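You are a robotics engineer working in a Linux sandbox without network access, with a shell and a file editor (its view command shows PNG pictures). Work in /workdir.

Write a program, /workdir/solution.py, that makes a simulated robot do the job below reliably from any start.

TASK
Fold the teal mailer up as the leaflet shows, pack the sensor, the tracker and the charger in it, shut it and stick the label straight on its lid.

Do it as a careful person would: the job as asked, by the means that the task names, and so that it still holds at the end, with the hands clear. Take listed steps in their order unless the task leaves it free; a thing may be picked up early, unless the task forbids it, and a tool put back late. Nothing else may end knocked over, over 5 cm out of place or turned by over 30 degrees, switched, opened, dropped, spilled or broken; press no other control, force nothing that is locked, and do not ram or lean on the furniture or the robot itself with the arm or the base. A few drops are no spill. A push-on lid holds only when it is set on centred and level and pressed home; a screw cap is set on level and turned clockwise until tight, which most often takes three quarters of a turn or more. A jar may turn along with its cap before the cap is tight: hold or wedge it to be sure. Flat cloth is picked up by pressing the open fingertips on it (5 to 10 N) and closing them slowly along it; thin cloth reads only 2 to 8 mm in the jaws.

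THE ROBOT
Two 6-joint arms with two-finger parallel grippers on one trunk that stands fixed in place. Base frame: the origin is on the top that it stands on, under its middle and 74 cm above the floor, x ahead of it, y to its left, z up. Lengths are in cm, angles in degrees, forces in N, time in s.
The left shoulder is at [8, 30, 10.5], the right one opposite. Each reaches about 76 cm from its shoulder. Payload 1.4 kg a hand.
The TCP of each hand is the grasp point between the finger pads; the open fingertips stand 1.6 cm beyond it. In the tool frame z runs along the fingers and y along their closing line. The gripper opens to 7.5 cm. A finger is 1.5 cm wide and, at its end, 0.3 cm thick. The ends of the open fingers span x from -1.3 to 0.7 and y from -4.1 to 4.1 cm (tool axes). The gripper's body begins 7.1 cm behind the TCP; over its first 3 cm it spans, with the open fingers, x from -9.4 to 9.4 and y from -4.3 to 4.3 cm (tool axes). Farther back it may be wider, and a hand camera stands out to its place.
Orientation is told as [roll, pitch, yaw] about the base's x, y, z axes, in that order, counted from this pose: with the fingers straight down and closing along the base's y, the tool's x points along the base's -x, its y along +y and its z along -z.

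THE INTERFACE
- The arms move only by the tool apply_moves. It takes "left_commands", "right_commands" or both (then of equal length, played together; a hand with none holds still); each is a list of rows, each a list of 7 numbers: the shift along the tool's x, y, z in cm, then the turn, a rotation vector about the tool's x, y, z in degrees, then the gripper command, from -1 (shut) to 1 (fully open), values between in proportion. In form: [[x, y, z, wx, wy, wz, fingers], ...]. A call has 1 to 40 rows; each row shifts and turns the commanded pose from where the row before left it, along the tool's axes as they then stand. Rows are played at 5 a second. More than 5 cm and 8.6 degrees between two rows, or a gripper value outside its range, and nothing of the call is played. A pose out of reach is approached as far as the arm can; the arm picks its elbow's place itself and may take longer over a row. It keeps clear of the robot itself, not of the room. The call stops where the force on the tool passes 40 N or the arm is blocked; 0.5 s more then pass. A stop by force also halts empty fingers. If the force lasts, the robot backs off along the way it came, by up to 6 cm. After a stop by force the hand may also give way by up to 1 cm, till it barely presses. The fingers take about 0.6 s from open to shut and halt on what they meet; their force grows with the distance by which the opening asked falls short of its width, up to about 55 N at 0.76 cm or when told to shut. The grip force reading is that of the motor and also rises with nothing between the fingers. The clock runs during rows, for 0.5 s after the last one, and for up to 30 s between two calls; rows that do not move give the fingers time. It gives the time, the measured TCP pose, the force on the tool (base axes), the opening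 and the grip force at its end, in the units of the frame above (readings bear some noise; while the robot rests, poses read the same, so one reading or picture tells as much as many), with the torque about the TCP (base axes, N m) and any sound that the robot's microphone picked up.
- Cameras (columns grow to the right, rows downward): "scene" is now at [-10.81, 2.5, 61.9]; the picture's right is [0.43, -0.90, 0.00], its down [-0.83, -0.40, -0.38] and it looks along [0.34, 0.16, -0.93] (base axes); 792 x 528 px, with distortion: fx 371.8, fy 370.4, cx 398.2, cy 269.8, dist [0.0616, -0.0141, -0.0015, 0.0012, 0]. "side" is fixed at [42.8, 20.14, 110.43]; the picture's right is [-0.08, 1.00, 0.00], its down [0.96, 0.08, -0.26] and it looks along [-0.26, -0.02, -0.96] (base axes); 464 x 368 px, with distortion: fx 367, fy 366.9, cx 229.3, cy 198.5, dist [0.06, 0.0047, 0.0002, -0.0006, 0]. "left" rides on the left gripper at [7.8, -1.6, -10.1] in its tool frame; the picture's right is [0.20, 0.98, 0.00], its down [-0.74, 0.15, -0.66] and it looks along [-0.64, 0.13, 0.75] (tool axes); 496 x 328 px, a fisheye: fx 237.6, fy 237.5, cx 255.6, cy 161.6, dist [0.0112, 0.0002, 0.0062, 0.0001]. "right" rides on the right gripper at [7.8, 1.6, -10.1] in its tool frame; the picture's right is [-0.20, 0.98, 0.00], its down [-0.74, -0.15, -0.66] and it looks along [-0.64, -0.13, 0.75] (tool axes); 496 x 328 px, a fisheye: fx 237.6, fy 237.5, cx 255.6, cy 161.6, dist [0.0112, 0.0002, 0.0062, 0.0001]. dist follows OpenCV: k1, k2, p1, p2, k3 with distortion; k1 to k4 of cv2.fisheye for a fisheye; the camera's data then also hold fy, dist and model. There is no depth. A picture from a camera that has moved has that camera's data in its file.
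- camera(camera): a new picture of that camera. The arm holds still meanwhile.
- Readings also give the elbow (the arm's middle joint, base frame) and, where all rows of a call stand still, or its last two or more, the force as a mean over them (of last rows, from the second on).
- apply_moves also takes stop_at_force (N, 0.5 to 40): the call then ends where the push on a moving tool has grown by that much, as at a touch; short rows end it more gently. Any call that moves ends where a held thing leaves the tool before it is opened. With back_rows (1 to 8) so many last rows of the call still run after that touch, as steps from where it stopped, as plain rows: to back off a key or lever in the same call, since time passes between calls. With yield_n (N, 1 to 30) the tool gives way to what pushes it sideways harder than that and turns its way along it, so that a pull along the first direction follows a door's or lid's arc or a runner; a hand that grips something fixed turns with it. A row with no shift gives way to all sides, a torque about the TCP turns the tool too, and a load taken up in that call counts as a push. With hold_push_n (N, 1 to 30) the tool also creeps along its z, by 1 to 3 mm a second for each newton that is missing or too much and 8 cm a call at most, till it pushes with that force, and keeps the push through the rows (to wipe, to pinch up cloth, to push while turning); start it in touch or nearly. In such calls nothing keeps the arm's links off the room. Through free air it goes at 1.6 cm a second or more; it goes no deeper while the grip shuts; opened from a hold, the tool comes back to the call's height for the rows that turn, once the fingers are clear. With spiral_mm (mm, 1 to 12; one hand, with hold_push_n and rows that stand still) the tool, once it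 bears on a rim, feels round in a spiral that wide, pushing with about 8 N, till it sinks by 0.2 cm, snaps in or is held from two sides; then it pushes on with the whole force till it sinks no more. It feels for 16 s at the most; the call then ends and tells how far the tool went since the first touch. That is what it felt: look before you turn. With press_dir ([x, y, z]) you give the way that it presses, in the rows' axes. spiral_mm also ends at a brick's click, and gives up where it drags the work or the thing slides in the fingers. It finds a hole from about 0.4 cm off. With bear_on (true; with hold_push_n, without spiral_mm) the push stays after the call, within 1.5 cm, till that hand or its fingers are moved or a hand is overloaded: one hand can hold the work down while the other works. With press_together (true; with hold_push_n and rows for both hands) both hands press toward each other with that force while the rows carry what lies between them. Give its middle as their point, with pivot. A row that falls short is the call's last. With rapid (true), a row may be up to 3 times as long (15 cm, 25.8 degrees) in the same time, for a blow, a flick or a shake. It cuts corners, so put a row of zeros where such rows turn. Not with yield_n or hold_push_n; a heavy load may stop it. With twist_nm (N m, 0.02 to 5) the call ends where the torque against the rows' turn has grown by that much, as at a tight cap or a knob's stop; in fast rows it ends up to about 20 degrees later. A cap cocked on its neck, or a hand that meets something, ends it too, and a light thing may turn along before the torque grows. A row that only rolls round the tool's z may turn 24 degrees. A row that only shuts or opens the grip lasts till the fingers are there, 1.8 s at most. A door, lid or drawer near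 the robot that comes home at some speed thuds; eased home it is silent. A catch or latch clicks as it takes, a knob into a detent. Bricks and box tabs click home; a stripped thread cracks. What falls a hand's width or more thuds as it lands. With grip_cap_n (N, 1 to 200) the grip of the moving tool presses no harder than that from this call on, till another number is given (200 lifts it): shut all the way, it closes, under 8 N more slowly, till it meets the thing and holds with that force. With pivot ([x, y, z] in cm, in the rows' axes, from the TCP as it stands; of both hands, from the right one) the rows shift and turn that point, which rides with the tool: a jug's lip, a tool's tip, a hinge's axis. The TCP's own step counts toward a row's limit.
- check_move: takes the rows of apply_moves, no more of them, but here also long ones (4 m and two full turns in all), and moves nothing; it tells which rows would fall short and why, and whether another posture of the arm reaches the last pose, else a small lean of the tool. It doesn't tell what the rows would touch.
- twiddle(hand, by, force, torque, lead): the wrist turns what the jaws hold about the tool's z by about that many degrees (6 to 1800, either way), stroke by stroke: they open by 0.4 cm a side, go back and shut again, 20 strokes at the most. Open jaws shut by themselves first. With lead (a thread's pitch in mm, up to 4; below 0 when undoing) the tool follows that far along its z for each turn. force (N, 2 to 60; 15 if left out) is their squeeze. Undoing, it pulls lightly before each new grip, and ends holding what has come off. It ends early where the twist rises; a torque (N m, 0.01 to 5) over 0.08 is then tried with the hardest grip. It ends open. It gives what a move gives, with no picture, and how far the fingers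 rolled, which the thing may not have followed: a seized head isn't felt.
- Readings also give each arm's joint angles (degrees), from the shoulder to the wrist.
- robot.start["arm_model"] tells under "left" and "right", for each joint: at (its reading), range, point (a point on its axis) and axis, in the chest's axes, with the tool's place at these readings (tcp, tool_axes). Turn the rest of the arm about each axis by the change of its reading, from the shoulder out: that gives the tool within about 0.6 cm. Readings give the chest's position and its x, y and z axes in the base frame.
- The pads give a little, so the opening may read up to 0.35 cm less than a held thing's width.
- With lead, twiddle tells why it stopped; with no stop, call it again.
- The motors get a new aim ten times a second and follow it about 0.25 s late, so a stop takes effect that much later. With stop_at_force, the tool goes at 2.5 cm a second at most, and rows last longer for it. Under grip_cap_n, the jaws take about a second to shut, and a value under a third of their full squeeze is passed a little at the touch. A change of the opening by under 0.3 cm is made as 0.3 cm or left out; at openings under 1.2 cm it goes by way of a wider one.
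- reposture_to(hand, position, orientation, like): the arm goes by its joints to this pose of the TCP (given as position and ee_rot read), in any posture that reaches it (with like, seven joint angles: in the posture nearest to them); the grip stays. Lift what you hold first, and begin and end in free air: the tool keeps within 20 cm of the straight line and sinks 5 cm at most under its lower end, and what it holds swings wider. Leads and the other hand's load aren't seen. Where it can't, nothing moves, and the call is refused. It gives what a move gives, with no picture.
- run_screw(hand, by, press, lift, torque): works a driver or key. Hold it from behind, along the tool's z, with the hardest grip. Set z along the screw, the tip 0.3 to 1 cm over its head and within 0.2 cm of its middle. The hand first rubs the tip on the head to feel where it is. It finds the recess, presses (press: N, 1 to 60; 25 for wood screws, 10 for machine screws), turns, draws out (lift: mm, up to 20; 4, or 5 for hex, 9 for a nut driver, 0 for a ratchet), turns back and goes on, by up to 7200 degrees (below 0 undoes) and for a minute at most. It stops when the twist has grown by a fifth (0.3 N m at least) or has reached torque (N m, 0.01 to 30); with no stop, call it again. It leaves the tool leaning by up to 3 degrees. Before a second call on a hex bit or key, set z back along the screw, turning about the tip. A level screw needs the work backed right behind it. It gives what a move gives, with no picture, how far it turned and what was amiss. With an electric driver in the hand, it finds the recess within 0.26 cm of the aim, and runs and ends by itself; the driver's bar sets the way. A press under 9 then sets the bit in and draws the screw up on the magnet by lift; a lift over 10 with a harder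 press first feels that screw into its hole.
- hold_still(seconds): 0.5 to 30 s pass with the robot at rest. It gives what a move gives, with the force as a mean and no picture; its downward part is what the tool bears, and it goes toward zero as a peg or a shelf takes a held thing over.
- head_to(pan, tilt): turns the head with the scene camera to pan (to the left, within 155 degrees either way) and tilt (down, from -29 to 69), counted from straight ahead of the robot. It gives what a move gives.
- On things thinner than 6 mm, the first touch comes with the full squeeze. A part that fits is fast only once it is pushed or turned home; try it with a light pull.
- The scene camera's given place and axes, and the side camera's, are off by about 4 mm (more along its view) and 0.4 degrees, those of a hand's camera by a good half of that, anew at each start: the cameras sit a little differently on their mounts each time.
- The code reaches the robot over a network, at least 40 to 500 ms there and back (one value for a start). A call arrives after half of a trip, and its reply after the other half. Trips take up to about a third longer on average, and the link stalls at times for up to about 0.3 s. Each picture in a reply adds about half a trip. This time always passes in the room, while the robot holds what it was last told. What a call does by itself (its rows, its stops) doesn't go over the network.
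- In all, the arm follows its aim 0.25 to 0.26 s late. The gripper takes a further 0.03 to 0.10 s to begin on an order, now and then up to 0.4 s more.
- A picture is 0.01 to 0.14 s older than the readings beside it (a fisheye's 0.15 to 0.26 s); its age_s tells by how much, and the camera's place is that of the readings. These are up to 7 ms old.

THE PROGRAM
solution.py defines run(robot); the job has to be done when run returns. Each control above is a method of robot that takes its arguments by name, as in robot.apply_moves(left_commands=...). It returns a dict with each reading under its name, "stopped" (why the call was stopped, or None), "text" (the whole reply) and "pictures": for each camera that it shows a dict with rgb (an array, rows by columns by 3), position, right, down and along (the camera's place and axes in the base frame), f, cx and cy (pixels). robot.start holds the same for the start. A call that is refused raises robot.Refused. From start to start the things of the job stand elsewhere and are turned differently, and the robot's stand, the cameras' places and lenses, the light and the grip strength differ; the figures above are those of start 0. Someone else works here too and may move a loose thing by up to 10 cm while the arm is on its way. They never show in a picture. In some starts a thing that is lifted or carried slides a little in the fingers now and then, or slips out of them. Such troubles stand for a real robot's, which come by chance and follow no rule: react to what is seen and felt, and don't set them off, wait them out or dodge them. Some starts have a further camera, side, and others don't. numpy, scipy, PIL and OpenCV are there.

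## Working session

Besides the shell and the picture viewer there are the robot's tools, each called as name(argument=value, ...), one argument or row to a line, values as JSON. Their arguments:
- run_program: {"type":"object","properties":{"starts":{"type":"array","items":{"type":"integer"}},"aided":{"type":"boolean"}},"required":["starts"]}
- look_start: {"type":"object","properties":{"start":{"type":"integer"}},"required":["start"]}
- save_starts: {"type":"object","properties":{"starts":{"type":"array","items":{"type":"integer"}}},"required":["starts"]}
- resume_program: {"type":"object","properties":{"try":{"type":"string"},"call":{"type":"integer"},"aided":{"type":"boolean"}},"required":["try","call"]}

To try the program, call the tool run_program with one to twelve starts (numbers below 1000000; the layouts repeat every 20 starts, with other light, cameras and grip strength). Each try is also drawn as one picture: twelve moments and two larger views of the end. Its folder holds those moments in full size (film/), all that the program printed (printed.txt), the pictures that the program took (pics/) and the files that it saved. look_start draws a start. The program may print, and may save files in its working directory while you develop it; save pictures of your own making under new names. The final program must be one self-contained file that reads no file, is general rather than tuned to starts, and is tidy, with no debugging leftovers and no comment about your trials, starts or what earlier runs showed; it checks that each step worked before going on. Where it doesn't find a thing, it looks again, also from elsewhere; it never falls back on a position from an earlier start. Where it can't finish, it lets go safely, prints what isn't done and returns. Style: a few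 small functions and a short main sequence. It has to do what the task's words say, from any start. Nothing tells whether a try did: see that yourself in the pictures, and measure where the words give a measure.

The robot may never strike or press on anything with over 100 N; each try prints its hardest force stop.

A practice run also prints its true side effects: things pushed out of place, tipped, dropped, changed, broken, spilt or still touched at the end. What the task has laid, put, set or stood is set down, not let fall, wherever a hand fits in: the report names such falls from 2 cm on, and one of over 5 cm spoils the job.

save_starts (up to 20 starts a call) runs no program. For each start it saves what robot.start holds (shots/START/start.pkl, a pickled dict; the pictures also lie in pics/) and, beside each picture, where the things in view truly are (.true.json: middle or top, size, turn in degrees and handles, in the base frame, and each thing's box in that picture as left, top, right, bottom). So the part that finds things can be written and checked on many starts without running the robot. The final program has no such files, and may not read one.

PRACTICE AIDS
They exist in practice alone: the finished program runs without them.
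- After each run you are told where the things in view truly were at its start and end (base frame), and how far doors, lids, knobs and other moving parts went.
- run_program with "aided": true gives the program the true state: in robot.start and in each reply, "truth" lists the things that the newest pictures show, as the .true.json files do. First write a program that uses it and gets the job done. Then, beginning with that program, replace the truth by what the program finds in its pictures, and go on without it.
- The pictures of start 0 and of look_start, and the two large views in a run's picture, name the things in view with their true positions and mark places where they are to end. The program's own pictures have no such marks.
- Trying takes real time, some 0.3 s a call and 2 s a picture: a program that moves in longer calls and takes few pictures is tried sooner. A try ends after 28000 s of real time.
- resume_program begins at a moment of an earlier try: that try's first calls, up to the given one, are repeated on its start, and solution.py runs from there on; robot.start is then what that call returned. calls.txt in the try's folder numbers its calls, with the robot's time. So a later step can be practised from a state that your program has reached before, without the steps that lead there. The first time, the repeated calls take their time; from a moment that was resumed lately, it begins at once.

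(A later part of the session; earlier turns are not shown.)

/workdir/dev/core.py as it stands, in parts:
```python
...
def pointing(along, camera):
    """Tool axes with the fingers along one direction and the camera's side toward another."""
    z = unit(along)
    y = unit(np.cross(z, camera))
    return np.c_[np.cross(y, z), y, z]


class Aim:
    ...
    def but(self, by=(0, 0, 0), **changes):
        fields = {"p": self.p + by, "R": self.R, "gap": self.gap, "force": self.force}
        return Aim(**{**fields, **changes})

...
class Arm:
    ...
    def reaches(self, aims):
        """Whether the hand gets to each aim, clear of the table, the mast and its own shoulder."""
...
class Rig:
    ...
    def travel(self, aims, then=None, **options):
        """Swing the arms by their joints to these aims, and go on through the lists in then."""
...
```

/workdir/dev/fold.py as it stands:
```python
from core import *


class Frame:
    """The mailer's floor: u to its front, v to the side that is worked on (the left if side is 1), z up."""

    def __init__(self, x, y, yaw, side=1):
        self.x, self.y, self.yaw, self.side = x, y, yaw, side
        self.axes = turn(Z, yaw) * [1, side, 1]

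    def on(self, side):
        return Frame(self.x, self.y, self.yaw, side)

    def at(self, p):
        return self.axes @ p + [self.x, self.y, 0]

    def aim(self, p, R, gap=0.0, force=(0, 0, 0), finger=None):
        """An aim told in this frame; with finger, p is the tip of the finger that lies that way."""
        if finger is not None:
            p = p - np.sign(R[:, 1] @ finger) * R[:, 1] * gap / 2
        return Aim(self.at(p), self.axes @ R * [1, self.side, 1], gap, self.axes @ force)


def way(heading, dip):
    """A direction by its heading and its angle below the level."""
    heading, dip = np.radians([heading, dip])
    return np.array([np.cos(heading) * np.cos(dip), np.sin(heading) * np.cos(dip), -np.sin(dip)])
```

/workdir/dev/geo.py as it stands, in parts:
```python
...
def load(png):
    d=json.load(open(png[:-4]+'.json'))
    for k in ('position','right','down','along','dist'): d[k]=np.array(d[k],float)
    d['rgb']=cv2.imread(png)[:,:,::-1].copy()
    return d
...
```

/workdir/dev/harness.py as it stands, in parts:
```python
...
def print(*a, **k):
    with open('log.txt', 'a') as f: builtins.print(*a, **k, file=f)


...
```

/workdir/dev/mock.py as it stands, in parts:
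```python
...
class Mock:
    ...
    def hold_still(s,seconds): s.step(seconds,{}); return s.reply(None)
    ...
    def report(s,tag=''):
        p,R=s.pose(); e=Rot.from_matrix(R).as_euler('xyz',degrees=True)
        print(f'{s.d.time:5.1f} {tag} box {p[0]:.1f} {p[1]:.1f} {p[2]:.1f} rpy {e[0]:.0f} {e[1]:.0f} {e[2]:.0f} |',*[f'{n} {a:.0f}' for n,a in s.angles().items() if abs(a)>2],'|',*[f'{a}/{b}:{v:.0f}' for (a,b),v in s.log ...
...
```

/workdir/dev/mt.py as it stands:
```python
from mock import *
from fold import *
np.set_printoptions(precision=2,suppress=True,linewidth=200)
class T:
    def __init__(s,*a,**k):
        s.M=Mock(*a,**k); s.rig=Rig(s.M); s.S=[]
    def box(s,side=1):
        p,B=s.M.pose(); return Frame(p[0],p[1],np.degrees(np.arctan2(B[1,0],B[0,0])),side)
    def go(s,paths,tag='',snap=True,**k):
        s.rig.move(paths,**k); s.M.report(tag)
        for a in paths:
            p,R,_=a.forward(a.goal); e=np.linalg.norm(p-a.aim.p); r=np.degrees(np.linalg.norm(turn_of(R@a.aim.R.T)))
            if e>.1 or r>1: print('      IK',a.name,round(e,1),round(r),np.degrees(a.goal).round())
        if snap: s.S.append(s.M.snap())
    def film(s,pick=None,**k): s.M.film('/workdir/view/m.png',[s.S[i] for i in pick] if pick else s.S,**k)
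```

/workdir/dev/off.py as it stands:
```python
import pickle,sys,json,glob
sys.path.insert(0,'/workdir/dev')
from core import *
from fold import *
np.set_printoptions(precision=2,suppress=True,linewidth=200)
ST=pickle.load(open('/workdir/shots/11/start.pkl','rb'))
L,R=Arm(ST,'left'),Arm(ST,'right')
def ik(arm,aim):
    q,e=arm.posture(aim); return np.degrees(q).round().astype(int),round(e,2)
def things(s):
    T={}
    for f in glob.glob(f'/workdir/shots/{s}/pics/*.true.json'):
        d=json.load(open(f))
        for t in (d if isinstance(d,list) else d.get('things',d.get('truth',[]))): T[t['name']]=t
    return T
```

```bash
cd /workdir/dev; cat see.py; cat pr.sh; dev_=1; ./pr.sh 019 40
```

```text
from core import *

HALF_OUTLINE = [(11.93, 0), (11.93, 9.48), (11.75, 9.6), (11.7, 12.2), (10.25, 14.6), (5.65, 14.6), (5.65, 16.12),
                (5.35, 16.3), (5.05, 23.0), (-5.05, 23.0), (-5.35, 16.3), (-5.65, 16.12), (-5.65, 14.6),
                (-10.25, 14.6), (-11.7, 12.2), (-11.75, 9.6), (-11.95, 8.9), (-12.3, 9.6), (-13.0, 11.0),
                (-14.6, 12.6), (-16.9, 14.1), (-20.4, 14.1), (-22.2, 8.8), (-23.0, 8.65), (-23.0, 8.3),
                (-26.6, 8.3), (-27.6, 8.0), (-28.35, 7.3), (-28.65, 6.3), (-28.65, 0)]


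class View:
    """A picture with its lens and its place; axes holds right, down and along as columns."""

    def __init__(self, picture):
        self.rgb = picture["rgb"]
        self.place = np.array(picture["position"], float)
        self.axes = np.array([picture["right"], picture["down"], picture["along"]], float).T
        self.K = np.array([[picture["f"], 0, picture["cx"]], [0, picture["fy"], picture["cy"]], [0, 0, 1]])
        self.dist, self.fisheye = np.array(picture["dist"], float), picture["model"] == "fisheye"

    def project(self, points):
        x, y, z = np.moveaxis((np.asarray(points, float) - self.place) @ self.axes, -1, 0)
        k = self.dist
        if self.fisheye:
            r = np.hypot(x, y) + 1e-9
            t = np.minimum(np.arctan2(r, z), 1.7)
            scale = t * (1 + k[0] * t ** 2 + k[1] * t ** 4 + k[2] * t ** 6 + k[3] * t ** 8) / r
            u, v = x * scale, y * scale
        else:
            x, y = x / np.maximum(z, 1e-3), y / np.maximum(z, 1e-3)
            r = np.minimum(x * x + y * y, 2.5)
            scale = 1 + k[0] * r + k[1] * r ** 2 + k[4] * r ** 3
            u = x * scale + 2 * k[2] * x * y + k[3] * (r + 2 * x * x)
            v = y * scale + k[2] * (r + 2 * y * y) + 2 * k[3] * x * y
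        return np.stack([self.K[0, 0] * u + self.K[0, 2], self.K[1, 1] * v + self.K[1, 2]], -1)

    def rays(self, pixels):
        """Directions in the camera's own axes."""
        undo = cv2.fisheye.undistortPoints if self.fisheye else cv2.undistortPoints
        flat = undo(np.asarray(pixels, float).reshape(-1, 1, 2), self.K, self.dist).reshape(-1, 2)
        rays = np.c_[flat, np.ones(len(flat))]
        return rays / np.linalg.norm(rays, axis=1, keepdims=True)

    def plan(self, xs, ys, z):
        """The picture as seen from above on the level z, with x down the rows."""
        grid = np.stack([*np.meshgrid(xs, ys, indexing="ij"), np.full((len(xs), len(ys)), z)], -1)
        at = self.project(grid).astype(np.float32)
        return cv2.remap(self.rgb, at[..., 0], at[..., 1], cv2.INTER_CUBIC)


def tealness(rgb):
    r, g, b = np.moveaxis(cv2.GaussianBlur(rgb.astype(np.float32), (0, 0), 0.7), -1, 0)
    return np.minimum(g, b + 0.15 * g) - r


def card_border(view):
    """Pixels where the teal card ends against something that is not the dark robot."""
    teal, level = tealness(view.rgb), view.rgb.max(2).astype(np.float32)
    sure = cv2.morphologyEx(((teal > 0.25 * level) & (teal > 14)).astype(np.uint8), cv2.MORPH_OPEN, np.ones((3, 3)))
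    count, labels, stats, _ = cv2.connectedComponentsWithStats(sure)
    big = np.isin(labels, 1 + np.nonzero(stats[1:, 4] > 0.2 * stats[1:, 4].max(initial=1))[0]).astype(np.uint8)
    contours = cv2.findContours(big, cv2.RETR_EXTERNAL, cv2.CHAIN_APPROX_NONE)[0]
    pixels = np.vstack([np.zeros((0, 2))] + [c[::3, 0] for c in contours])
    slope = np.gradient(cv2.GaussianBlur(big.astype(np.float32), (0, 0), 2))
    out = -np.stack([map_coordinates(s, pixels.T[::-1], order=1) for s in slope[::-1]], -1)
    out /= np.linalg.norm(out, axis=1, keepdims=True) + 1e-9
    offsets = np.arange(-4, 6.01, 0.5)
    line = (pixels[:, None] + offsets[:, None] * out[:, None]).T[::-1]
    profile, light = (map_coordinates(image, line, order=1, cval=np.nan).T for image in (teal, level))
    inner, outer = profile[:, :2].mean(1), profile[:, -3:].mean(1)
    share = np.clip((profile - outer[:, None]) / (inner - outer + 1e-9)[:, None], 0, 1)
    good = (outer < 0.3 * inner) & (light[:, -3:].mean(1) > 0.55 * light[:, :2].mean(1))
    return (pixels + out * (offsets[0] - 0.25 + 0.5 * share.sum(1))[:, None])[good]


def outline_field():
    """Signed distance to the flat blank's outline, 20 cells a centimetre, from u = -40 and v = 0."""
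    inside = np.zeros((1300, 700), np.uint8)
    corners = (np.array(HALF_OUTLINE)[:, ::-1] + [0, 40]) * 20
    cv2.fillPoly(inside, [np.round(corners * 16).astype(np.int32)], 1, shift=4)
    out, within = (cv2.distanceTransform(mask, cv2.DIST_L2, 0) for mask in (1 - inside, inside))
    return cv2.GaussianBlur((out - within + inside - 0.5).astype(float) / 20, (0, 0), 1)


OUTLINE = outline_field()


def off_outline(place, axes, rays, pose):
    """By what angle each ray misses the outline of the flat blank that lies at pose (x, y, yaw)."""
    rays = rays @ axes.T
    reach = (0.25 - place[2]) / np.minimum(rays[:, 2], -0.05)
    u, v, _ = ((place + rays * reach[:, None] - [pose[0], pose[1], 0]) @ turn(Z, pose[2])).T
    miss = map_coordinates(OUTLINE, [(u + 40) * 20, np.abs(v) * 20], order=1, mode="nearest")
    return miss / reach * np.sqrt(np.maximum(-rays[:, 2], 0.05))


def find_flat(view):
    """Pose of the flat blank by search over the table."""
    rays = view.rays(card_border(view))
    down = rays @ view.axes.T
    spots = view.place + down * (-view.place[2] / down[:, 2:])
    rays = rays[spots[:, 0] > -12]
    if len(rays) < 60:
        return None
    middle = np.median(spots[spots[:, 0] > -12], 0)
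    fits = [least_squares(lambda pose: off_outline(view.place, view.axes, rays, pose) * 60,
                          [*(middle + turn(Z, yaw) @ [4, 0, 0])[:2], yaw], loss="cauchy", f_scale=0.7, x_scale=[1, 1, 3])
            for yaw in range(-75, 76, 15)]
    best = min(fits, key=lambda fit: fit.cost)
    return best.x if np.mean(np.abs(best.fun) < 0.5) > 0.5 else None


def robust_fit(misses, first, spread, widths, trust=0.2):
    """Gauss-Newton steps that heed only misses of about each width, and keep near the first guess."""
    x = np.array(first, float)
    for width in widths:
        miss = misses(x)
        slopes = np.stack([(misses(x + step) - miss) * 500 for step in np.diag(spread) / 500], 1)
        weights = trust / min(width, 2 * widths[-1]) ** 2 / (1 + (miss / width) ** 2) ** 2
        normal = slopes.T @ (slopes * weights[:, None]) + np.eye(len(x))
        x -= spread * np.linalg.solve(normal, slopes.T @ (weights * miss) + (x - first) / spread)
    return x


def shifted(place, axes, error):
    return place + axes @ error[:3], axes @ spin(np.radians(error[3:]))


def adjust(arm, errors):
    """Take on an arm's errors: joint zeros, camera mount and what is left of its base's shift."""
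    arm.zero, arm.mount = np.radians(errors[:6]), errors[6:12]
    (p0, R0, _), (p, R, _) = arm.forward(arm.home), arm.forward(arm.home + arm.zero)
    arm.base = errors[12:] + (p0 - R0 @ TIP) - (p - R @ TIP)


def hand_camera(arm, view, q):
    """Where a hand's camera truly was when the joints read q."""
    (p0, R0, _), (p, R, _) = arm.forward(q), arm.forward(q + arm.zero + arm.sag(q))
    return shifted(p + arm.base + R @ R0.T @ (view.place - p0), R @ R0.T @ view.axes, arm.mount)


def calibrate(arms, scene, shots, pose):
    """Fit the errors of both arms and of the scene camera to pictures of the flat blank."""
    rays = [view.rays(card_border(view)) for view in [scene] + [view for _, view, _ in shots]]
    spread = np.r_[[9.0] * 3, [0.35] * 6, ([0.3] * 3 + [3.0] * 3 + [0.2] * 6 + [0.2] * 3) * 2]

    def misses(x):
        for arm, errors in zip(arms, x[9:].reshape(2, -1)):
            adjust(arm, errors)
        cameras = [shifted(scene.place, scene.axes, x[3:9])] + [hand_camera(*shot) for shot in shots]
        return np.concatenate([off_outline(*camera, r, x[:3]) for camera, r in zip(cameras, rays)])

    x = robust_fit(misses, np.r_[pose, np.zeros(36)], spread, np.geomspace(0.07, 0.003, 24))
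    return x, misses(x)
#!/bin/bash
for f in /workdir/runs/$1_start*/log.txt; do echo "## $f"; tail -n ${2:-60} $f | cut -c1-220; done
## /workdir/runs/019_start11/log.txt
== 2 clear_table call 25 t 39.0 cpu 0
  T 26  box [25.8, 9.1, 0.2] 2 tilt 0
28 47.1  r aim [27.5 16.   0.3] err [ 0.5 -0.1  0.3] [ 1. -0. -1.] F [ -4. -11.   4.] w 3.04
  T 31  box [27.9, 15.5, 0.2] 4 tilt 0
== 3 drag call 32 t 55.0 cpu 0
  T 33  box [27.9, 15.5, 0.2] 4 tilt 0
     ? IK left 0.9 [ -0.  45.  70.  81.  43. -82.]
     ? IK left 0.5 [ -0.  50.  71.  80.  44. -85.]
     ? IK left 0.6 [  7.  27.  97.  81.  53. -78.]
37 67.5  l aim [29.2 18.6  3.6] err [-0.3  0.6 -0.6] [ 1. -1.  1.] F [11.  1. 17.] w 0.0
  T 38  box [27.9, 15.6, 0.2] 4 tilt 0 front 147 +fe -27 -fe -27
     ? IK left 2.2 [  5.  32.  83.  81.  53. -74.]
     ? IK left 5.2 [  5.  18.  83.  81.  52. -66.]
     ? IK left 3.8 [-8.  5. 94. 71. 89. -8.]
  T 43  box [27.9, 15.6, 0.2] 4 tilt 0 +fe -39 front 92 -fe -39
== 4 raise_front call 44 t 83.5 cpu 0
  T 45  box [27.9, 15.6, 0.2] 4 tilt 0 +fe -39 front 92 -fe -39
grip left 0 [ 0.  0. -1.] 11 11
48 99.2  l aim [21.5 -3.7  3. ] err [-0.4  0.9  0.2] [ 2. -0.  1.] F [1. 0. 6.] w 0.22
== 5 turn_round call 51 t 105.8 cpu 0
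  T 52  box [25.8, 1.4, 0.2] -150 tilt 0 +fe -39
     ! 53 111.6 stopped: stopped in row 25 (left hand): the force on the tool passed its limit at 40 N (the readings are from after the
     ! 55 114.6 stopped: stopped in row 3 (left hand): the arm was blocked; the commanded pose is now the measured one
55 114.6  l aim [30.  25.9  3. ] err [0. 0. 0.] [0. 0. 0.] F [ 0. -2. -1.] w 0.0
55 114.6  r aim [20.9  0.8  0.4] err [0. 0. 0.] [0. 0. 0.] F [ 1. -1.  5.] w 0.0
  T 56  box [25.4, 1.2, 0.2] -150 tilt 0 front 80 -fe -37 +fe -36
     ? IK left 0.5 [ -4.  43. 106.  73.   4. -69.]
57 118.1  l aim [33.4 13.9  3.7] err [0.5 0.2 0.2] [ 2.  2. -1.] F [-4. -1.  1.] w 0.0
  T 58  box [25.4, 1.2, 0.2] -150 tilt 0 front 80 -fe -37 +fe -36
     ? IK left 0.6 [ 14.  14. 116.  52.  29. -67.]
59 120.8  l aim [28.4  9.2  5.4] err [-1.7 -0.1  1. ] [-2.  5. -1.] F [5. 1. 0.] w 0.0
  T 60  box [25.4, 1.2, 0.2] -150 tilt 0 front 80 -fe -37 +fe -36
61 122.0  l aim [25.9  7.8  4.8] err [-2.4  0.7 -0.3] [ 2.  6. -1.] F [ 4.  2. -1.] w 0.0
  T 62  box [25.4, 1.2, 0.2] -150 tilt 0 front 80 -fe -36 +fe -36
63 123.8  l aim [24.3  6.9  3.2] err [-3.6  2.3 -2.5] [ 9.  8. -0.] F [5. 2. 3.] w 0.0
  T 64  box [25.4, 1.2, 0.2] -150 tilt 0 front 80 -fe -36 +fe -36
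  T 66  box [25.4, 1.2, 0.2] -150 tilt 0 front 80 -fe -36 +fe -36
  T 68  box [25.4, 1.2, 0.2] -150 tilt 0 front 80 -fe -36 +fe -36
  T 72  box [25.3, 1.2, 0.2] -150 tilt 0 +fe -36
== 6 raise_back call 73 t 141.2 cpu 0
## /workdir/runs/019_start12/log.txt
28 56.0  r aim [30.9 18.4  0.3] err [ 1.1 -0.2  0.3] [ 1. -0. -2.] F [ -8. -11.   1.] w 3.0
     ? IK right 1.1 [64. 64. 10. 84. 88. -6.]
     ? IK right 0.5 [ -8.  -3. 100.  73.  89.  -8.]
  T 31  box [29.8, 18.5, 0.2] 25 tilt 0
33 72.3  r aim [28.1 17.5  0.3] err [0.6 0.6 0.4] [ 2. -1. -2.] F [6. 8. 8.] w 2.97
  T 36  box [29.2, 18.0, 0.2] 25 tilt 0
== 3 drag call 37 t 80.7 cpu 0
  T 38  box [29.2, 18.0, 0.2] 25 tilt 0
42 93.8  l aim [29.3 21.3  3.6] err [-1.1  0.5 -0.1] [1. 1. 0.] F [13.  7. 12.] w 0.0
  T 43  box [29.1, 18.0, 0.2] 25 tilt 0 front 147 +fe -27 -fe -27
     ? IK left 1.6 [ -6.  16.  88.  87.  50. -63.]
     ? IK left 0.7 [ -8.  -1. 100.  71.  89.  -8.]
  T 48  box [29.1, 18.0, 0.2] 25 tilt 0 +fe -31 front 90 -fe -31
== 4 raise_front call 49 t 110.2 cpu 0
  T 50  box [29.1, 18.0, 0.2] 25 tilt 0 +fe -31 front 90 -fe -31
grip left 0 [ 0.  0. -1.] 7 11
53 122.6  l aim [31.5 -2.6  3. ] err [-0.7  1.1 -0.2] [3. 0. 0.] F [ 2. -4.  8.] w 0.22
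  T 56  box [29.1, 4.3, 0.2] -80 tilt 0
grip left 0 [ 0.    0.17 -0.98] 4 4
59 142.7  l aim [21.5 -3.7  3. ] err [-0.6  0.2 -0.3] [1. 0. 1.] F [ 1. -2.  8.] w 0.22
== 5 turn_round call 62 t 150.3 cpu 1
  T 63  box [26.6, -0.7, 0.2] -151 tilt 0 +fe -27
     ! 64 156.5 stopped: stopped in row 25 (left hand): the force on the tool passed its limit at 40 N (the readings are from after the
     ! 66 160.3 stopped: stopped in row 7 (left hand): the force on the tool passed its limit at 40 N (the readings are from after the 
66 160.3  l aim [33.9 18.3  2.8] err [0. 0. 0.] [0. 0. 0.] F [ 2. -2.  3.] w 0.0
66 160.3  r aim [21.8 -0.7  0.2] err [0. 0. 0.] [0. 0. 0.] F [-0. -1.  3.] w 0.0
  T 67  box [26.5, -0.7, 0.2] -151 tilt 0 front 82 -fe -31 +fe -26
68 163.4  l aim [34.4 11.6  3.7] err [-1.2  0.1 -0.7] [ 1.  4. -1.] F [ 2.  0. -0.] w 0.0
  T 69  box [26.5, -0.7, 0.2] -151 tilt 0 front 82 -fe -31 +fe -26
     ! 70 164.9 left hand out of reach, ap: row 2 (row 2: joint 5 at its end (1 is at the shoulder); short by 0.7 cm and 3.0 degrees)
70 164.9  l aim [34.  11.   4.2] err [0. 0. 0.] [0. 0. 0.] F [-3. -1.  1.] w 0.0
  T 71  box [26.6, -1.0, 0.2] -153 tilt 0 front 82 -fe -31 +fe -26
72 167.6  l aim [26.8  5.7  4.8] err [-3.   0.5 -0.6] [ 1.  6. -2.] F [ 6.  1. -1.] w 0.0
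  T 73  box [26.6, -1.0, 0.2] -153 tilt 0 front 82 -fe -31 +fe -26
74 169.7  l aim [25.2  4.8  3.2] err [-3.8  2.1 -2.3] [ 7.  7. -1.] F [4. 1. 6.] w 0.0
  T 75  box [26.6, -1.0, 0.2] -153 tilt 0 front 82 -fe -31 +fe -26
  T 77  box [26.6, -1.0, 0.2] -153 tilt 0 front 82 -fe -31 +fe -26
  T 79  box [26.6, -1.0, 0.2] -153 tilt 0 front 82 -fe -31 +fe -26
  T 83  box [26.6, -1.0, 0.2] -153 tilt 0 +fe -26
== 6 raise_back call 84 t 188.6 cpu 0
```

```bash
cd /workdir; ls view | head -80; ls runs; ls runs/019_start11 runs/019_start11/film | head -50
```

```text
b1.png
leaf.png
m.png
m1.png
m2.png
002_start0
003_start11
004_start11
005_start11
006_start11
007_start11
008_start11
008_start14
009_start11
010_start11
011_start11
012_start11
013_start11
014_start11
014_start14
015_start11
015_start12
015_start19
015_start7
016_start11
016_start14
017_start11
017_start12
017_start19
018_start11
018_start12
019_start11
019_start12
runs/019_start11:
calls.txt
ck_1.mark
ck_1.pkl
ck_2.mark
ck_2.pkl
ck_3.mark
ck_3.pkl
ck_4.mark
ck_4.pkl
ck_5.mark
ck_5.pkl
ck_6.mark
ck_6.pkl
film
film.png
log.pkl
log.txt
pics
printed.txt
solution.py

runs/019_start11/film:
00_0s.png
01_13s.png
02_28s.png
03_47s.png
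04_55s.png
05_68s.png
06_84s.png
07_105s.png
08_115s.png
09_122s.png
10_131s.png
11_141s.png
```

View /workdir/start0/pics/000_scene.png

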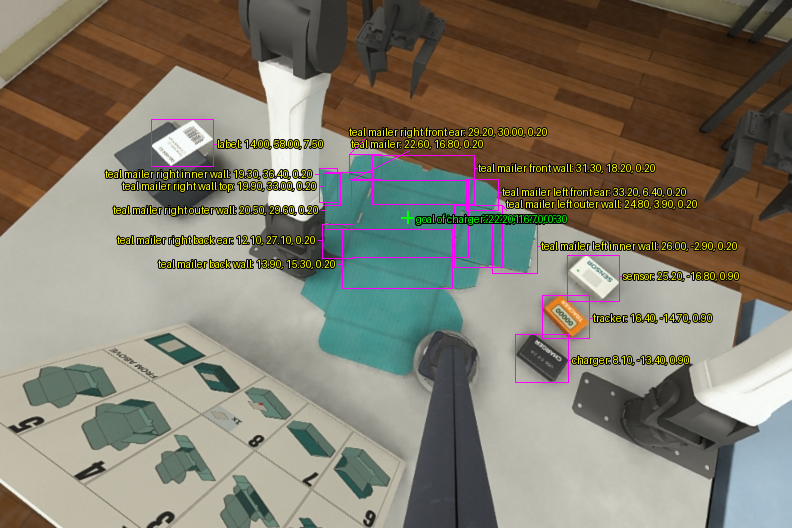

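View /workdir/view/leaf.png

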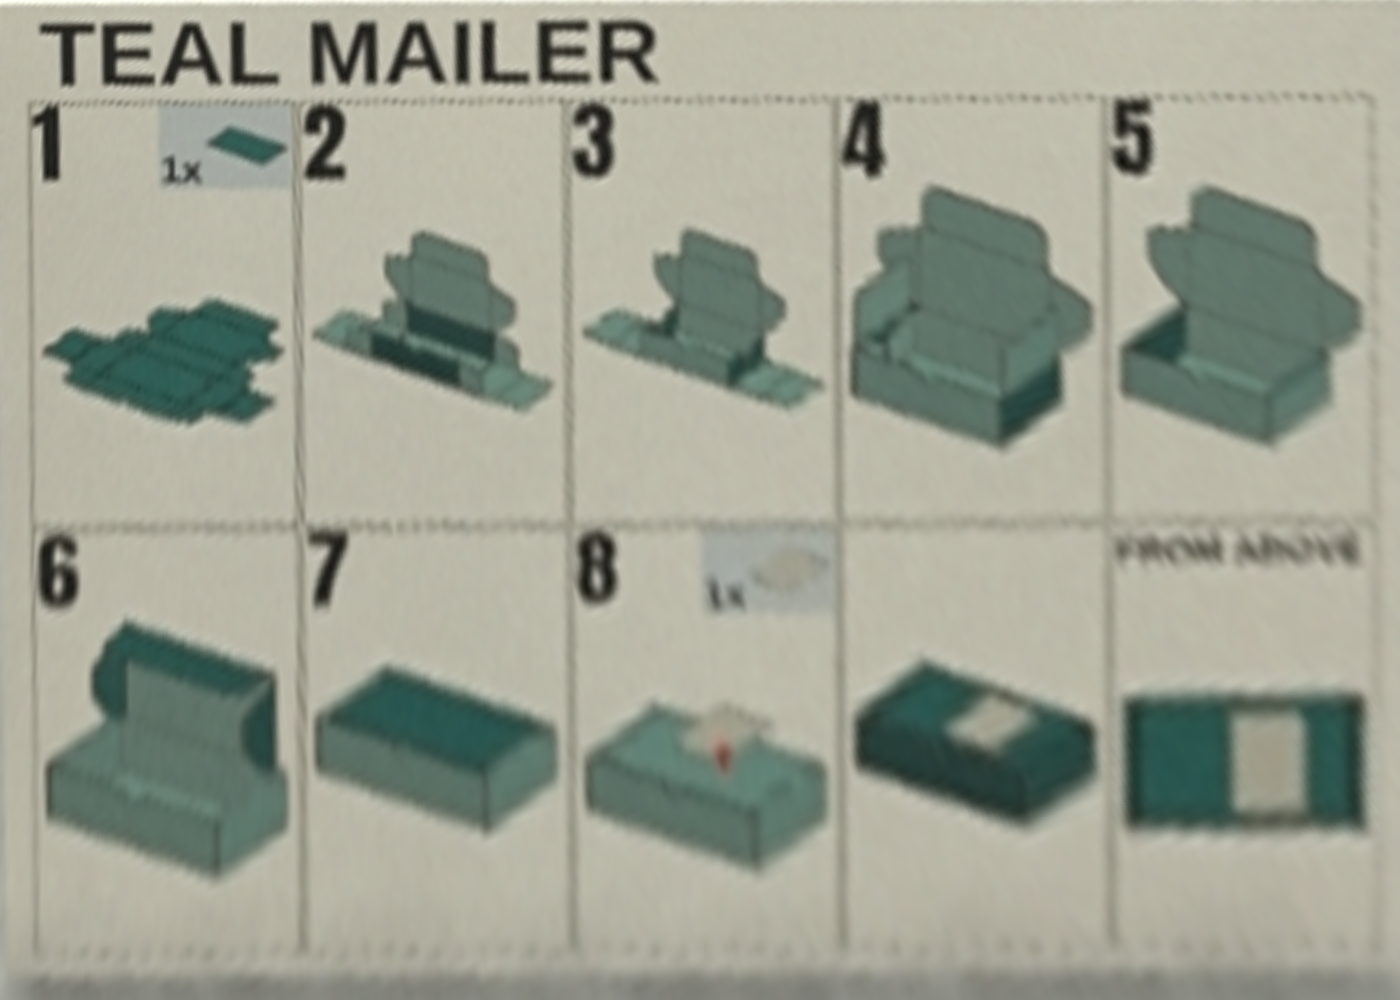

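View /workdir/runs/019_start12/film.png

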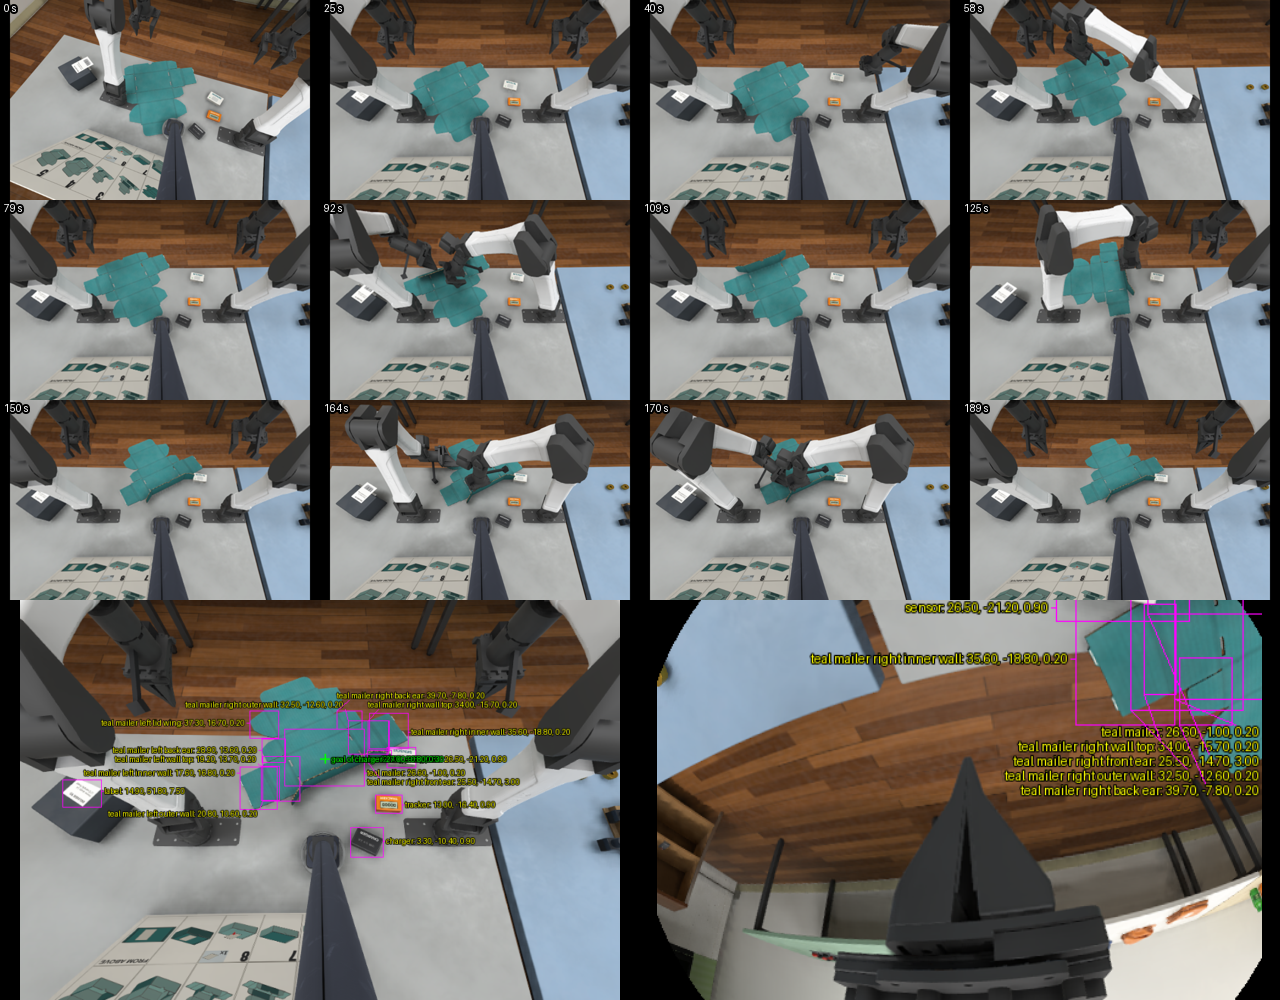

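```bash
cd /workdir/dev; cat > t9.py <<'EOF'
from mt import *
t=T(29.5,-2,-100,angles={'front':88,'fear':-20}); rig=t.rig; L,R=rig.left,rig.right
b=t.box(1)
def plow(u,v,z,dip=35,hd=5,f=(0,0,0)): return b.aim((u,v,z),pointing(way(hd,dip),-Y),0,f)
def arc(a,f,dip,hd=5,off=.5,r=5.0):
    out,up=way(180,-a),way(180,-a-90); p=np.array([-5.65,1,.15])+r*out-off*up
    return plow(*p,dip,hd,f*up)
h=b.aim((2.8,-1,.3),pointing(way(180,78),-Y))
rig.travel({R:h.but(by=10*Z),L:plow(-33,6,5,33,20)},then={R:[h.but(by=2*Z)],L:[plow(-32,6,-1,33,20)]}); t.M.report('near')
t.go({R:[h,h.but(force=-22*Z)]},'hold',speed=8,snap=False)
t.go({L:[plow(-28,6,-1.5,33,20),plow(-27,6,0,32,20),plow(-25.5,5.5,4,20,25)]},'in',speed=8)
t.go({L:[plow(-22,5,8.5,10,30)]},'22',speed=8)
t.go({L:[plow(-17,4,9.5,8,30)]},'17',speed=8)
t.go({L:[plow(-12.5,3,8,12,25),plow(-9.5,2,5.5,22,15)]},'9',speed=8)
t.go({L:[arc(a,f,d) for a,f,d in((75,3,28),(90,4,30))]},'90',speed=8)
t.go({L:[arc(a,f,d) for a,f,d in((105,5,32),(120,6,34))]},'120',speed=8)
t.go({L:[arc(a,f,d,off=.3) for a,f,d in((135,9,35),(146,16,35))]},'146',speed=4,rest=1)
t.M.hold_still(4)
t.go({L:[arc(a,f,35) for a,f in((130,4),(105,1),(85,0))]+[plow(-16,3,5)]},'back',speed=8)
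t.film(views=((-10,12),),centre=(30,8,7),scale=7)
EOF
python3 t9.py; head -12 ../runs/019_start12/log.txt | cut -c1-200; cat ../runs/019_start12/printed.txt | head -30 | cut -c1-250
```

```text
  4.6 near box 29.5 -2.0 0.2 rpy -0 0 -100 | front 88 fear+ -20 fear- -20 |
  6.0 hold box 29.5 -2.0 0.2 rpy -0 0 -100 | front 84 fear+ -20 fear- -20 | R.finger/front:2 R.finger/floor:27
  8.2 in box 29.5 -2.1 0.2 rpy 0 0 -100 | front 85 back 8 lid 9 tuck 5 fear+ -20 fear- -20 | R.finger/floor:58 R.finger/front:2 L.finger/tuck:7
  9.6 22 box 29.5 -2.2 0.2 rpy 0 -0 -100 | front 85 back 18 lid 16 fear+ -20 fear- -20 | R.finger/floor:31 R.finger/front:1 L.finger/tuck:1
 11.0 17 box 29.5 -2.2 0.2 rpy -0 0 -100 | front 85 back 29 lid 19 fear+ -20 fear- -20 | L.finger/tuck:1 R.finger/floor:54 R.finger/front:1 L.finger/lid:2
 13.0 9 box 29.5 -2.3 0.2 rpy -0 0 -101 | front 86 back 53 fear+ -20 fear- -20 | L.finger/lid:5 R.finger/floor:75 R.finger/front:1
 14.2 90 box 29.5 -2.4 0.2 rpy -0 0 -101 | front 86 back 89 fear+ -20 fear- -20 | L.finger/lid:4 R.finger/floor:23 R.finger/front:1 L.finger/back:10
 15.2 120 box 29.5 -2.4 0.2 rpy -0 0 -101 | front 86 back 114 lid -20 tuck -3 fear+ -20 fear- -20 | L.finger/back:8 R.finger/floor:37 R.finger/front:1 L.finger/lid:2 R.w2/tuck:1
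 16.8 146 box 29.5 -2.9 0.2 rpy 0 0 -101 | front 87 back 146 lid -63 tuck -7 fear+ -20 bear+ -21 outer+ -2 fear- -20 bear- -21 | L.finger/back:15 R.w2/tuck:3 R.finger/floor:82 R.finger/front:0
 24.0 back box 29.2 -4.5 0.1 rpy -0 -0 -101 | front 88 back 76 lid -36 fear+ -20 fear- -20 | L.finger/back:18 R.w2/tuck:2 R.finger/floor:102 L.rail/lid:2
[21.92 17.83 28.4   0.05  0.31 -0.26 -0.38  0.03  0.06] [-0.39  0.02  0.02  0.78 -1.4   0.22] [-0.47 -0.06  0.05  2.76 -2.95 -1.6 ]
== 1 survey call 16 t 26.3 cpu 4
sensor False 0.0
== 2 clear_table call 25 t 46.1 cpu 0
  T 26  box [21.9, 18.1, 0.2] 29 tilt 0
28 56.0  r aim [30.9 18.4  0.3] err [ 1.1 -0.2  0.3] [ 1. -0. -2.] F [ -8. -11.   1.] w 3.0
     ? IK right 1.1 [64. 64. 10. 84. 88. -6.]
     ? IK right 0.5 [ -8.  -3. 100.  73.  89.  -8.]
  T 31  box [29.8, 18.5, 0.2] 25 tilt 0
33 72.3  r aim [28.1 17.5  0.3] err [0.6 0.6 0.4] [ 2. -1. -2.] F [6. 8. 8.] w 2.97
  T 36  box [29.2, 18.0, 0.2] 25 tilt 0
== 3 drag call 37 t 80.7 cpu 0
```

View /workdir/view/m.png

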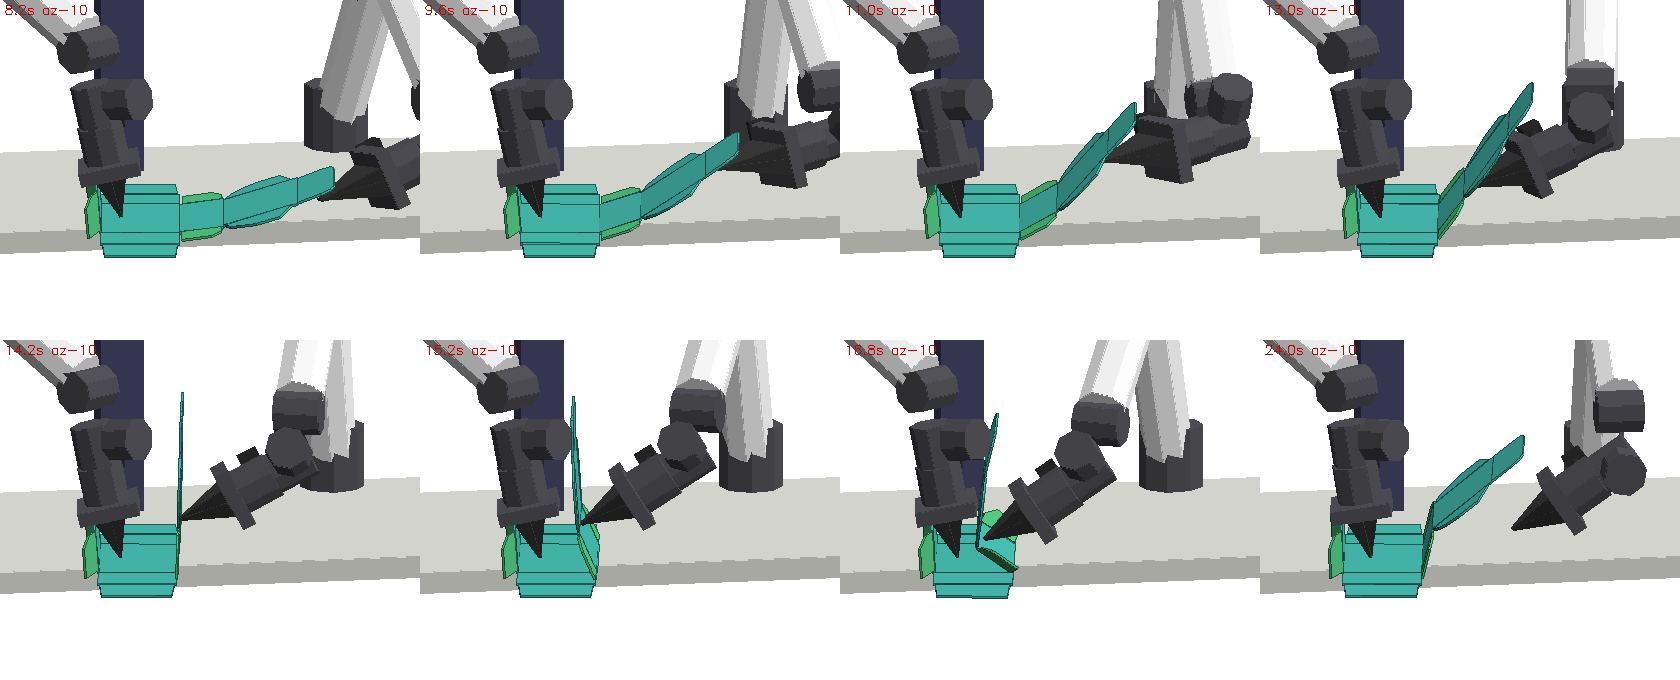

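```bash
cd /workdir/dev; python3 - <<'EOF'
import pickle
log=pickle.load(open('../runs/019_start12/log.pkl','rb'))
for n,c,t,*_ in log[:14]:
    print(n,c,[(x['name'],x['centre'],x['yaw'],x.get('size')) for x in (t or []) if x['name']=='sensor'])
EOF
sed -n 15,28p ../runs/019_start12/calls.txt | cut -c1-200; python3 montage.py 2>&1 | head -5; cat montage.py
```

```text
2 scene [('sensor', [22.1, -15.2, 0.9], 74.0, [7.0, 4.5, 1.8])]
4 left [('sensor', [22.1, -15.2, 0.9], 74.0, [7.0, 4.5, 1.8])]
5 right [('sensor', [22.1, -15.2, 0.9], 74.0, [7.0, 4.5, 1.8])]
7 left [('sensor', [22.1, -15.2, 0.9], 74.0, [7.0, 4.5, 1.8])]
8 right [('sensor', [22.1, -15.2, 0.9], 74.0, [7.0, 4.5, 1.8])]
10 left [('sensor', [22.1, -15.2, 0.9], 74.0, [7.0, 4.5, 1.8])]
11 right [('sensor', [22.1, -15.2, 0.9], 74.0, [7.0, 4.5, 1.8])]
13 left [('sensor', [22.1, -15.2, 0.9], 74.0, [7.0, 4.5, 1.8])]
14 right [('sensor', [22.1, -15.2, 0.9], 74.0, [7.0, 4.5, 1.8])]
17 scene [('sensor', [22.1, -15.2, 0.9], 74.0, [7.0, 4.5, 1.8])]
26 scene [('sensor', [27.0, -19.2, 0.9], 76.0, [7.0, 4.5, 1.8])]
31 scene [('sensor', [27.0, -19.2, 0.9], 76.0, [7.0, 4.5, 1.8])]
36 scene [('sensor', [27.0, -19.2, 0.9], 76.0, [7.0, 4.5, 1.8])]
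38 scene [('sensor', [27.0, -19.2, 0.9], 76.0, [7.0, 4.5, 1.8])]
15 25.1 s apply_moves
16 26.3 s hold_still
17 26.5 s camera
18 30.9 s apply_moves
19 33.9 s apply_moves
20 35.2 s apply_moves
21 38.1 s apply_moves
22 39.6 s apply_moves
23 41.4 s apply_moves
24 44.9 s apply_moves
25 46.1 s hold_still
26 46.4 s camera
27 52.2 s apply_moves
28 56.0 s apply_moves
Traceback (most recent call last):
  File "/workdir/dev/montage.py", line 17, in <module>
    montage(sys.argv[4:],sys.argv[1],int(sys.argv[2]),float(sys.argv[3]))
                         ~~~~~~~~^^^
IndexError: list index out of range
import sys, cv2, numpy as np
def montage(files, out, cols=3, scale=1.0, crop=None):
    ims=[]
    for f in files:
        im=cv2.imread(f) if isinstance(f,str) else f
        if crop: im=im[crop[1]:crop[3],crop[0]:crop[2]]
        im=cv2.resize(im,None,fx=scale,fy=scale,interpolation=cv2.INTER_CUBIC if scale>1 else cv2.INTER_AREA)
        if isinstance(f,str): cv2.putText(im,'/'.join(f.split('/')[-3:]).replace('/pics',''),(4,14),0,0.45,(0,255,255),1)
        ims.append(im)
    h=max(i.shape[0] for i in ims); w=max(i.shape[1] for i in ims)
    rows=(len(ims)+cols-1)//cols
    M=np.zeros((rows*h,cols*w,3),np.uint8)
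    for k,i in enumerate(ims):
        r,c=divmod(k,cols); M[r*h:r*h+i.shape[0],c*w:c*w+i.shape[1]]=i
    cv2.imwrite(out,M)
if __name__=='__main__':
    montage(sys.argv[4:],sys.argv[1],int(sys.argv[2]),float(sys.argv[3]))
```

```bash
cd /workdir/dev
cat > t10.py <<'EOF'
from off import *
for x,y,yaw in((32,0,0),(31,0,0),(32,-4,0),(32,4,0),(30,3,-10),(25,6,-30)):
    b=Frame(x,y,yaw,1); print(x,y,yaw)
    def w(v,z,dip,gap=0,u=1.0,hd=-90): return b.aim((u,v,z),pointing(way(hd,dip),-X),gap,finger=-Y)
    P=[w(27,6,50,u=4),w(25,-2.5,38,u=4),w(21,-2.5,38,u=4),w(20.5,1,38,u=4),w(19,4,42,u=3),w(16.5,7,52),w(13,9,65),w(10,9,80,u=-.3),w(7.5,8.5,90,2,u=-.7),w(5,6.5,90,7.5,u=-.7),w(5.6,3.3,90,6,u=-.7),w(9.2,2,90,.6,u=-.7)]
    for a in P: print('   ',a.p.round(1),*ik(L,a),L.reaches([a]))
    print('  hold',*ik(R,b.aim((-1,-5,.3),pointing(way(90,62),-Y),4.5)))
EOF
python3 t10.py | head -45
```

```text
32 0 0
    [36. 27.  6.] [-14  24  97  71  51 -18] 0.0 True
    [36.  25.  -2.5] [-15  38 105  56  41 -24] 0.0 False
    [36.  21.  -2.5] [ -9  34 110  47  39 -14] 0.0 False
    [36.  20.5  1. ] [ -8  29 108  53  39 -13] 0.0 True
    [35. 19.  4.] [ -4  21 110  54  42  -7] 0.0 True
    [33.  16.5  7. ] [  4  11 111  55  52   5] 0.0 True
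    [33. 13.  9.] [ 17  10 102  60  66  18] 0.0 True
    [31.7 10.   9. ] [29 14 93 67 81 30] 0.0 True
    [31.3  8.5  8.5] [36 21 85 74 90 36] 0.0 True
    [31.3  8.8  6.5] [36 21 90 69 90 36] 0.0 True
    [31.3  8.6  3.3] [36 22 95 62 90 36] 0.0 True
    [31.3  9.5  2. ] [35 22 99 59 90 35] 0.0 True
  hold [ 39  11 118  32  69 -48] 0.0
31 0 0
    [35. 27.  6.] [-15  22 100  70  52 -19] 0.0 True
    [35.  25.  -2.5] [-16  36 107  56  41 -25] 0.0 False
    [35.  21.  -2.5] [ -9  33 113  46  39 -15] 0.0 False
    [35.  20.5  1. ] [ -8  28 111  52  39 -13] 0.0 True
    [34. 19.  4.] [ -5  19 112  53  42  -7] 0.0 True
    [32.  16.5  7. ] [  4   9 113  55  52   5] 0.0 True
    [32. 13.  9.] [ 17   8 104  60  66  19] 0.0 True
    [30.7 10.   9. ] [30 12 96 67 81 31] 0.0 True
    [30.3  8.5  8.5] [37 19 88 73 90 37] 0.0 True
    [30.3  8.8  6.5] [37 19 92 69 90 37] 0.0 True
    [30.3  8.6  3.3] [37 21 98 62 90 37] 0.0 True
    [30.3  9.5  2. ] [ 36  20 101  59  90  36] 0.0 True
  hold [ 40   9 121  31  69 -46] 0.0
32 -4 0
    [36. 23.  6.] [ -8  21 101  65  50 -10] 0.0 True
    [36.  21.  -2.5] [ -9  34 110  47  39 -14] 0.0 False
    [36.  17.  -2.5] [ -2  32 114  37  38  -4] 0.0 False
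    [36.  16.5  1. ] [ -1  27 112  43  38  -2] 0.0 True
    [35. 15.  4.] [  3  19 113  45  42   4] 0.0 True
    [33.  12.5  7. ] [ 11  10 111  49  53  14] 0.0 True
    [33.  9.  9.] [23 12 99 58 67 25] 0.0 True
    [31.7  6.   9. ] [35 19 88 68 82 35] 0.0 True
    [31.3  4.5  8.5] [41 27 77 76 90 41] 0.0 True
    [31.3  4.8  6.5] [41 26 82 72 90 41] 0.0 True
    [31.3  4.6  3.3] [41 28 88 65 90 41] 0.0 True
    [31.3  5.5  2. ] [40 27 91 62 90 40] 0.0 True
  hold [ 33   7 123  34  67 -54] 0.0
32 4 0
    [36. 31.  6.] [-20  28  92  77  53 -26] 0.0 True
    [36.  29.  -2.5] [-21  42  98  65  43 -32] 0.0 False
```

```bash
cd /workdir/dev; cat > t11.py <<'EOF'
from mt import *
t=T(32,0,0,angles={'front':88,'back':88,'fear':-30,'bear':-25,'lid':-36}); rig=t.rig; L,R=rig.left,rig.right
b=t.box(1)
def ear(e,a,h,f=0,r=4.0,off=.6,z=1.8):
    d,n=way(90+e*a,0),way(90+e*a-e*90,0)
    R_=pointing(way(-90-e*h,45),-Z) if e>0 else pointing(way(-90-e*h,32),-X)
    return b.aim(np.array([e*5.65,9.48,z])+r*d+off*n,R_,0,-f*n)
h=b.aim((-1,-5.5,.3),pointing(way(90,65),-Y),4.5)
for e in(-1,1):
    first=ear(e,-55,35,r=9,z=3) if e<0 else ear(e,-60,25,r=5,z=9)
    if e<0:
        rig.travel({R:h.but(by=10*Z),L:first.but(by=(0,6,3))},then={R:[h.but(by=2*Z)],L:[first]}); t.M.report('near')
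        t.go({R:[h,h.but(force=-15*Z)]},'hold',speed=8,snap=False)
    else:
        rig.travel({L:first}); t.M.report('near')
    t.go({L:[ear(e,-55,30,r=4)]},'in',speed=8)
    t.go({L:[ear(e,a,h_,f) for a,h_,f in((-20,30,.5),(15,25,1),(50,15,1.5))]},'50',speed=8)
    t.go({L:[ear(e,a,h_,f) for a,h_,f in((80,10,1.5),(110,0,2),(135,-10,2),(158,-15,2.5))]},'158',speed=7,rest=5)
    t.go({L:[ear(e,130,-10),ear(e,90,0,off=2),ear(e,90,0,off=7,z=4)]},'out',speed=10)
t.film(views=((60,35),),centre=(31,8,5),scale=9)
EOF
python3 t11.py
```

```text
     ? IK left 0.7 [ 13. -68. 174.  27.  56.  42.]
  5.8 near box 32.0 -0.0 0.2 rpy -0 -0 -0 | front 88 back 85 lid -39 fear+ -30 bear+ -25 fear- -30 bear- -25 |
  7.2 hold box 32.0 0.0 0.2 rpy 0 -0 0 | front 88 back 85 lid -39 fear+ -30 bear+ -25 fear- -30 bear- -25 | R.finger/floor:21
     ? IK left 0.8 [ 17. -32. 174. -10.  54.  46.]
  8.6 in box 32.0 -0.0 0.2 rpy 0 -0 -0 | front 88 back 90 lid -39 fear+ -30 bear+ -11 fear- -30 bear- -25 | R.finger/floor:20 L.finger/bear+:30 R.finger/back:2
 10.4 50 box 32.0 -0.0 0.2 rpy 0 -0 -0 | front 88 back 90 lid -38 fear+ -30 bear+ 52 fear- -30 bear- -25 | L.finger/bear+:2 R.finger/floor:19 R.finger/back:1
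 13.6 158 box 32.0 -0.0 0.2 rpy 0 -0 -0 | front 80 back 78 lid -39 fear+ -31 bear+ 158 fear- -30 bear- -25 | L.finger/bear+:5 R.finger/floor:15 R.finger/back:1 L.rail/fear+:2 L.rail/front:5
 15.6 out box 32.0 -0.0 0.2 rpy 0 -0 -0 | front 88 back 85 lid -39 fear+ -30 bear+ 82 fear- -30 bear- -25 | L.rail/fear+:1 L.finger/bear+:2 R.finger/floor:12
 21.8 near box 32.0 -0.0 0.2 rpy 0 -0 -0 | front 88 back 85 lid -39 fear+ -30 bear+ 82 fear- -30 bear- -25 | R.finger/floor:12
 23.4 in box 32.0 -0.0 0.2 rpy 0 -0 -0 | front 88 back 85 lid -39 fear+ -30 bear+ 82 fear- -30 bear- -25 | R.finger/floor:12
 25.2 50 box 32.0 -0.0 0.2 rpy 0 -0 -0 | front 104 back 85 lid -39 fear+ 13 bear+ 82 fear- -30 bear- -25 | R.finger/floor:10 L.finger/fear+:5
 28.4 158 box 31.8 -0.1 0.2 rpy 0 0 1 | front 104 back 85 lid -39 fear+ -9 bear+ 82 fear- -30 bear- -25 | L.finger/fear+:28 R.finger/floor:20 R.finger/front:10 L.finger/front:35
 30.6 out box 31.1 0.6 0.2 rpy 0 0 6 | front 88 back 85 lid -39 fear+ -12 bear+ 82 fear- -30 bear- -25 | L.finger/front:23 R.finger/floor:33 R.finger/front:11 L.finger/fear+:27
```

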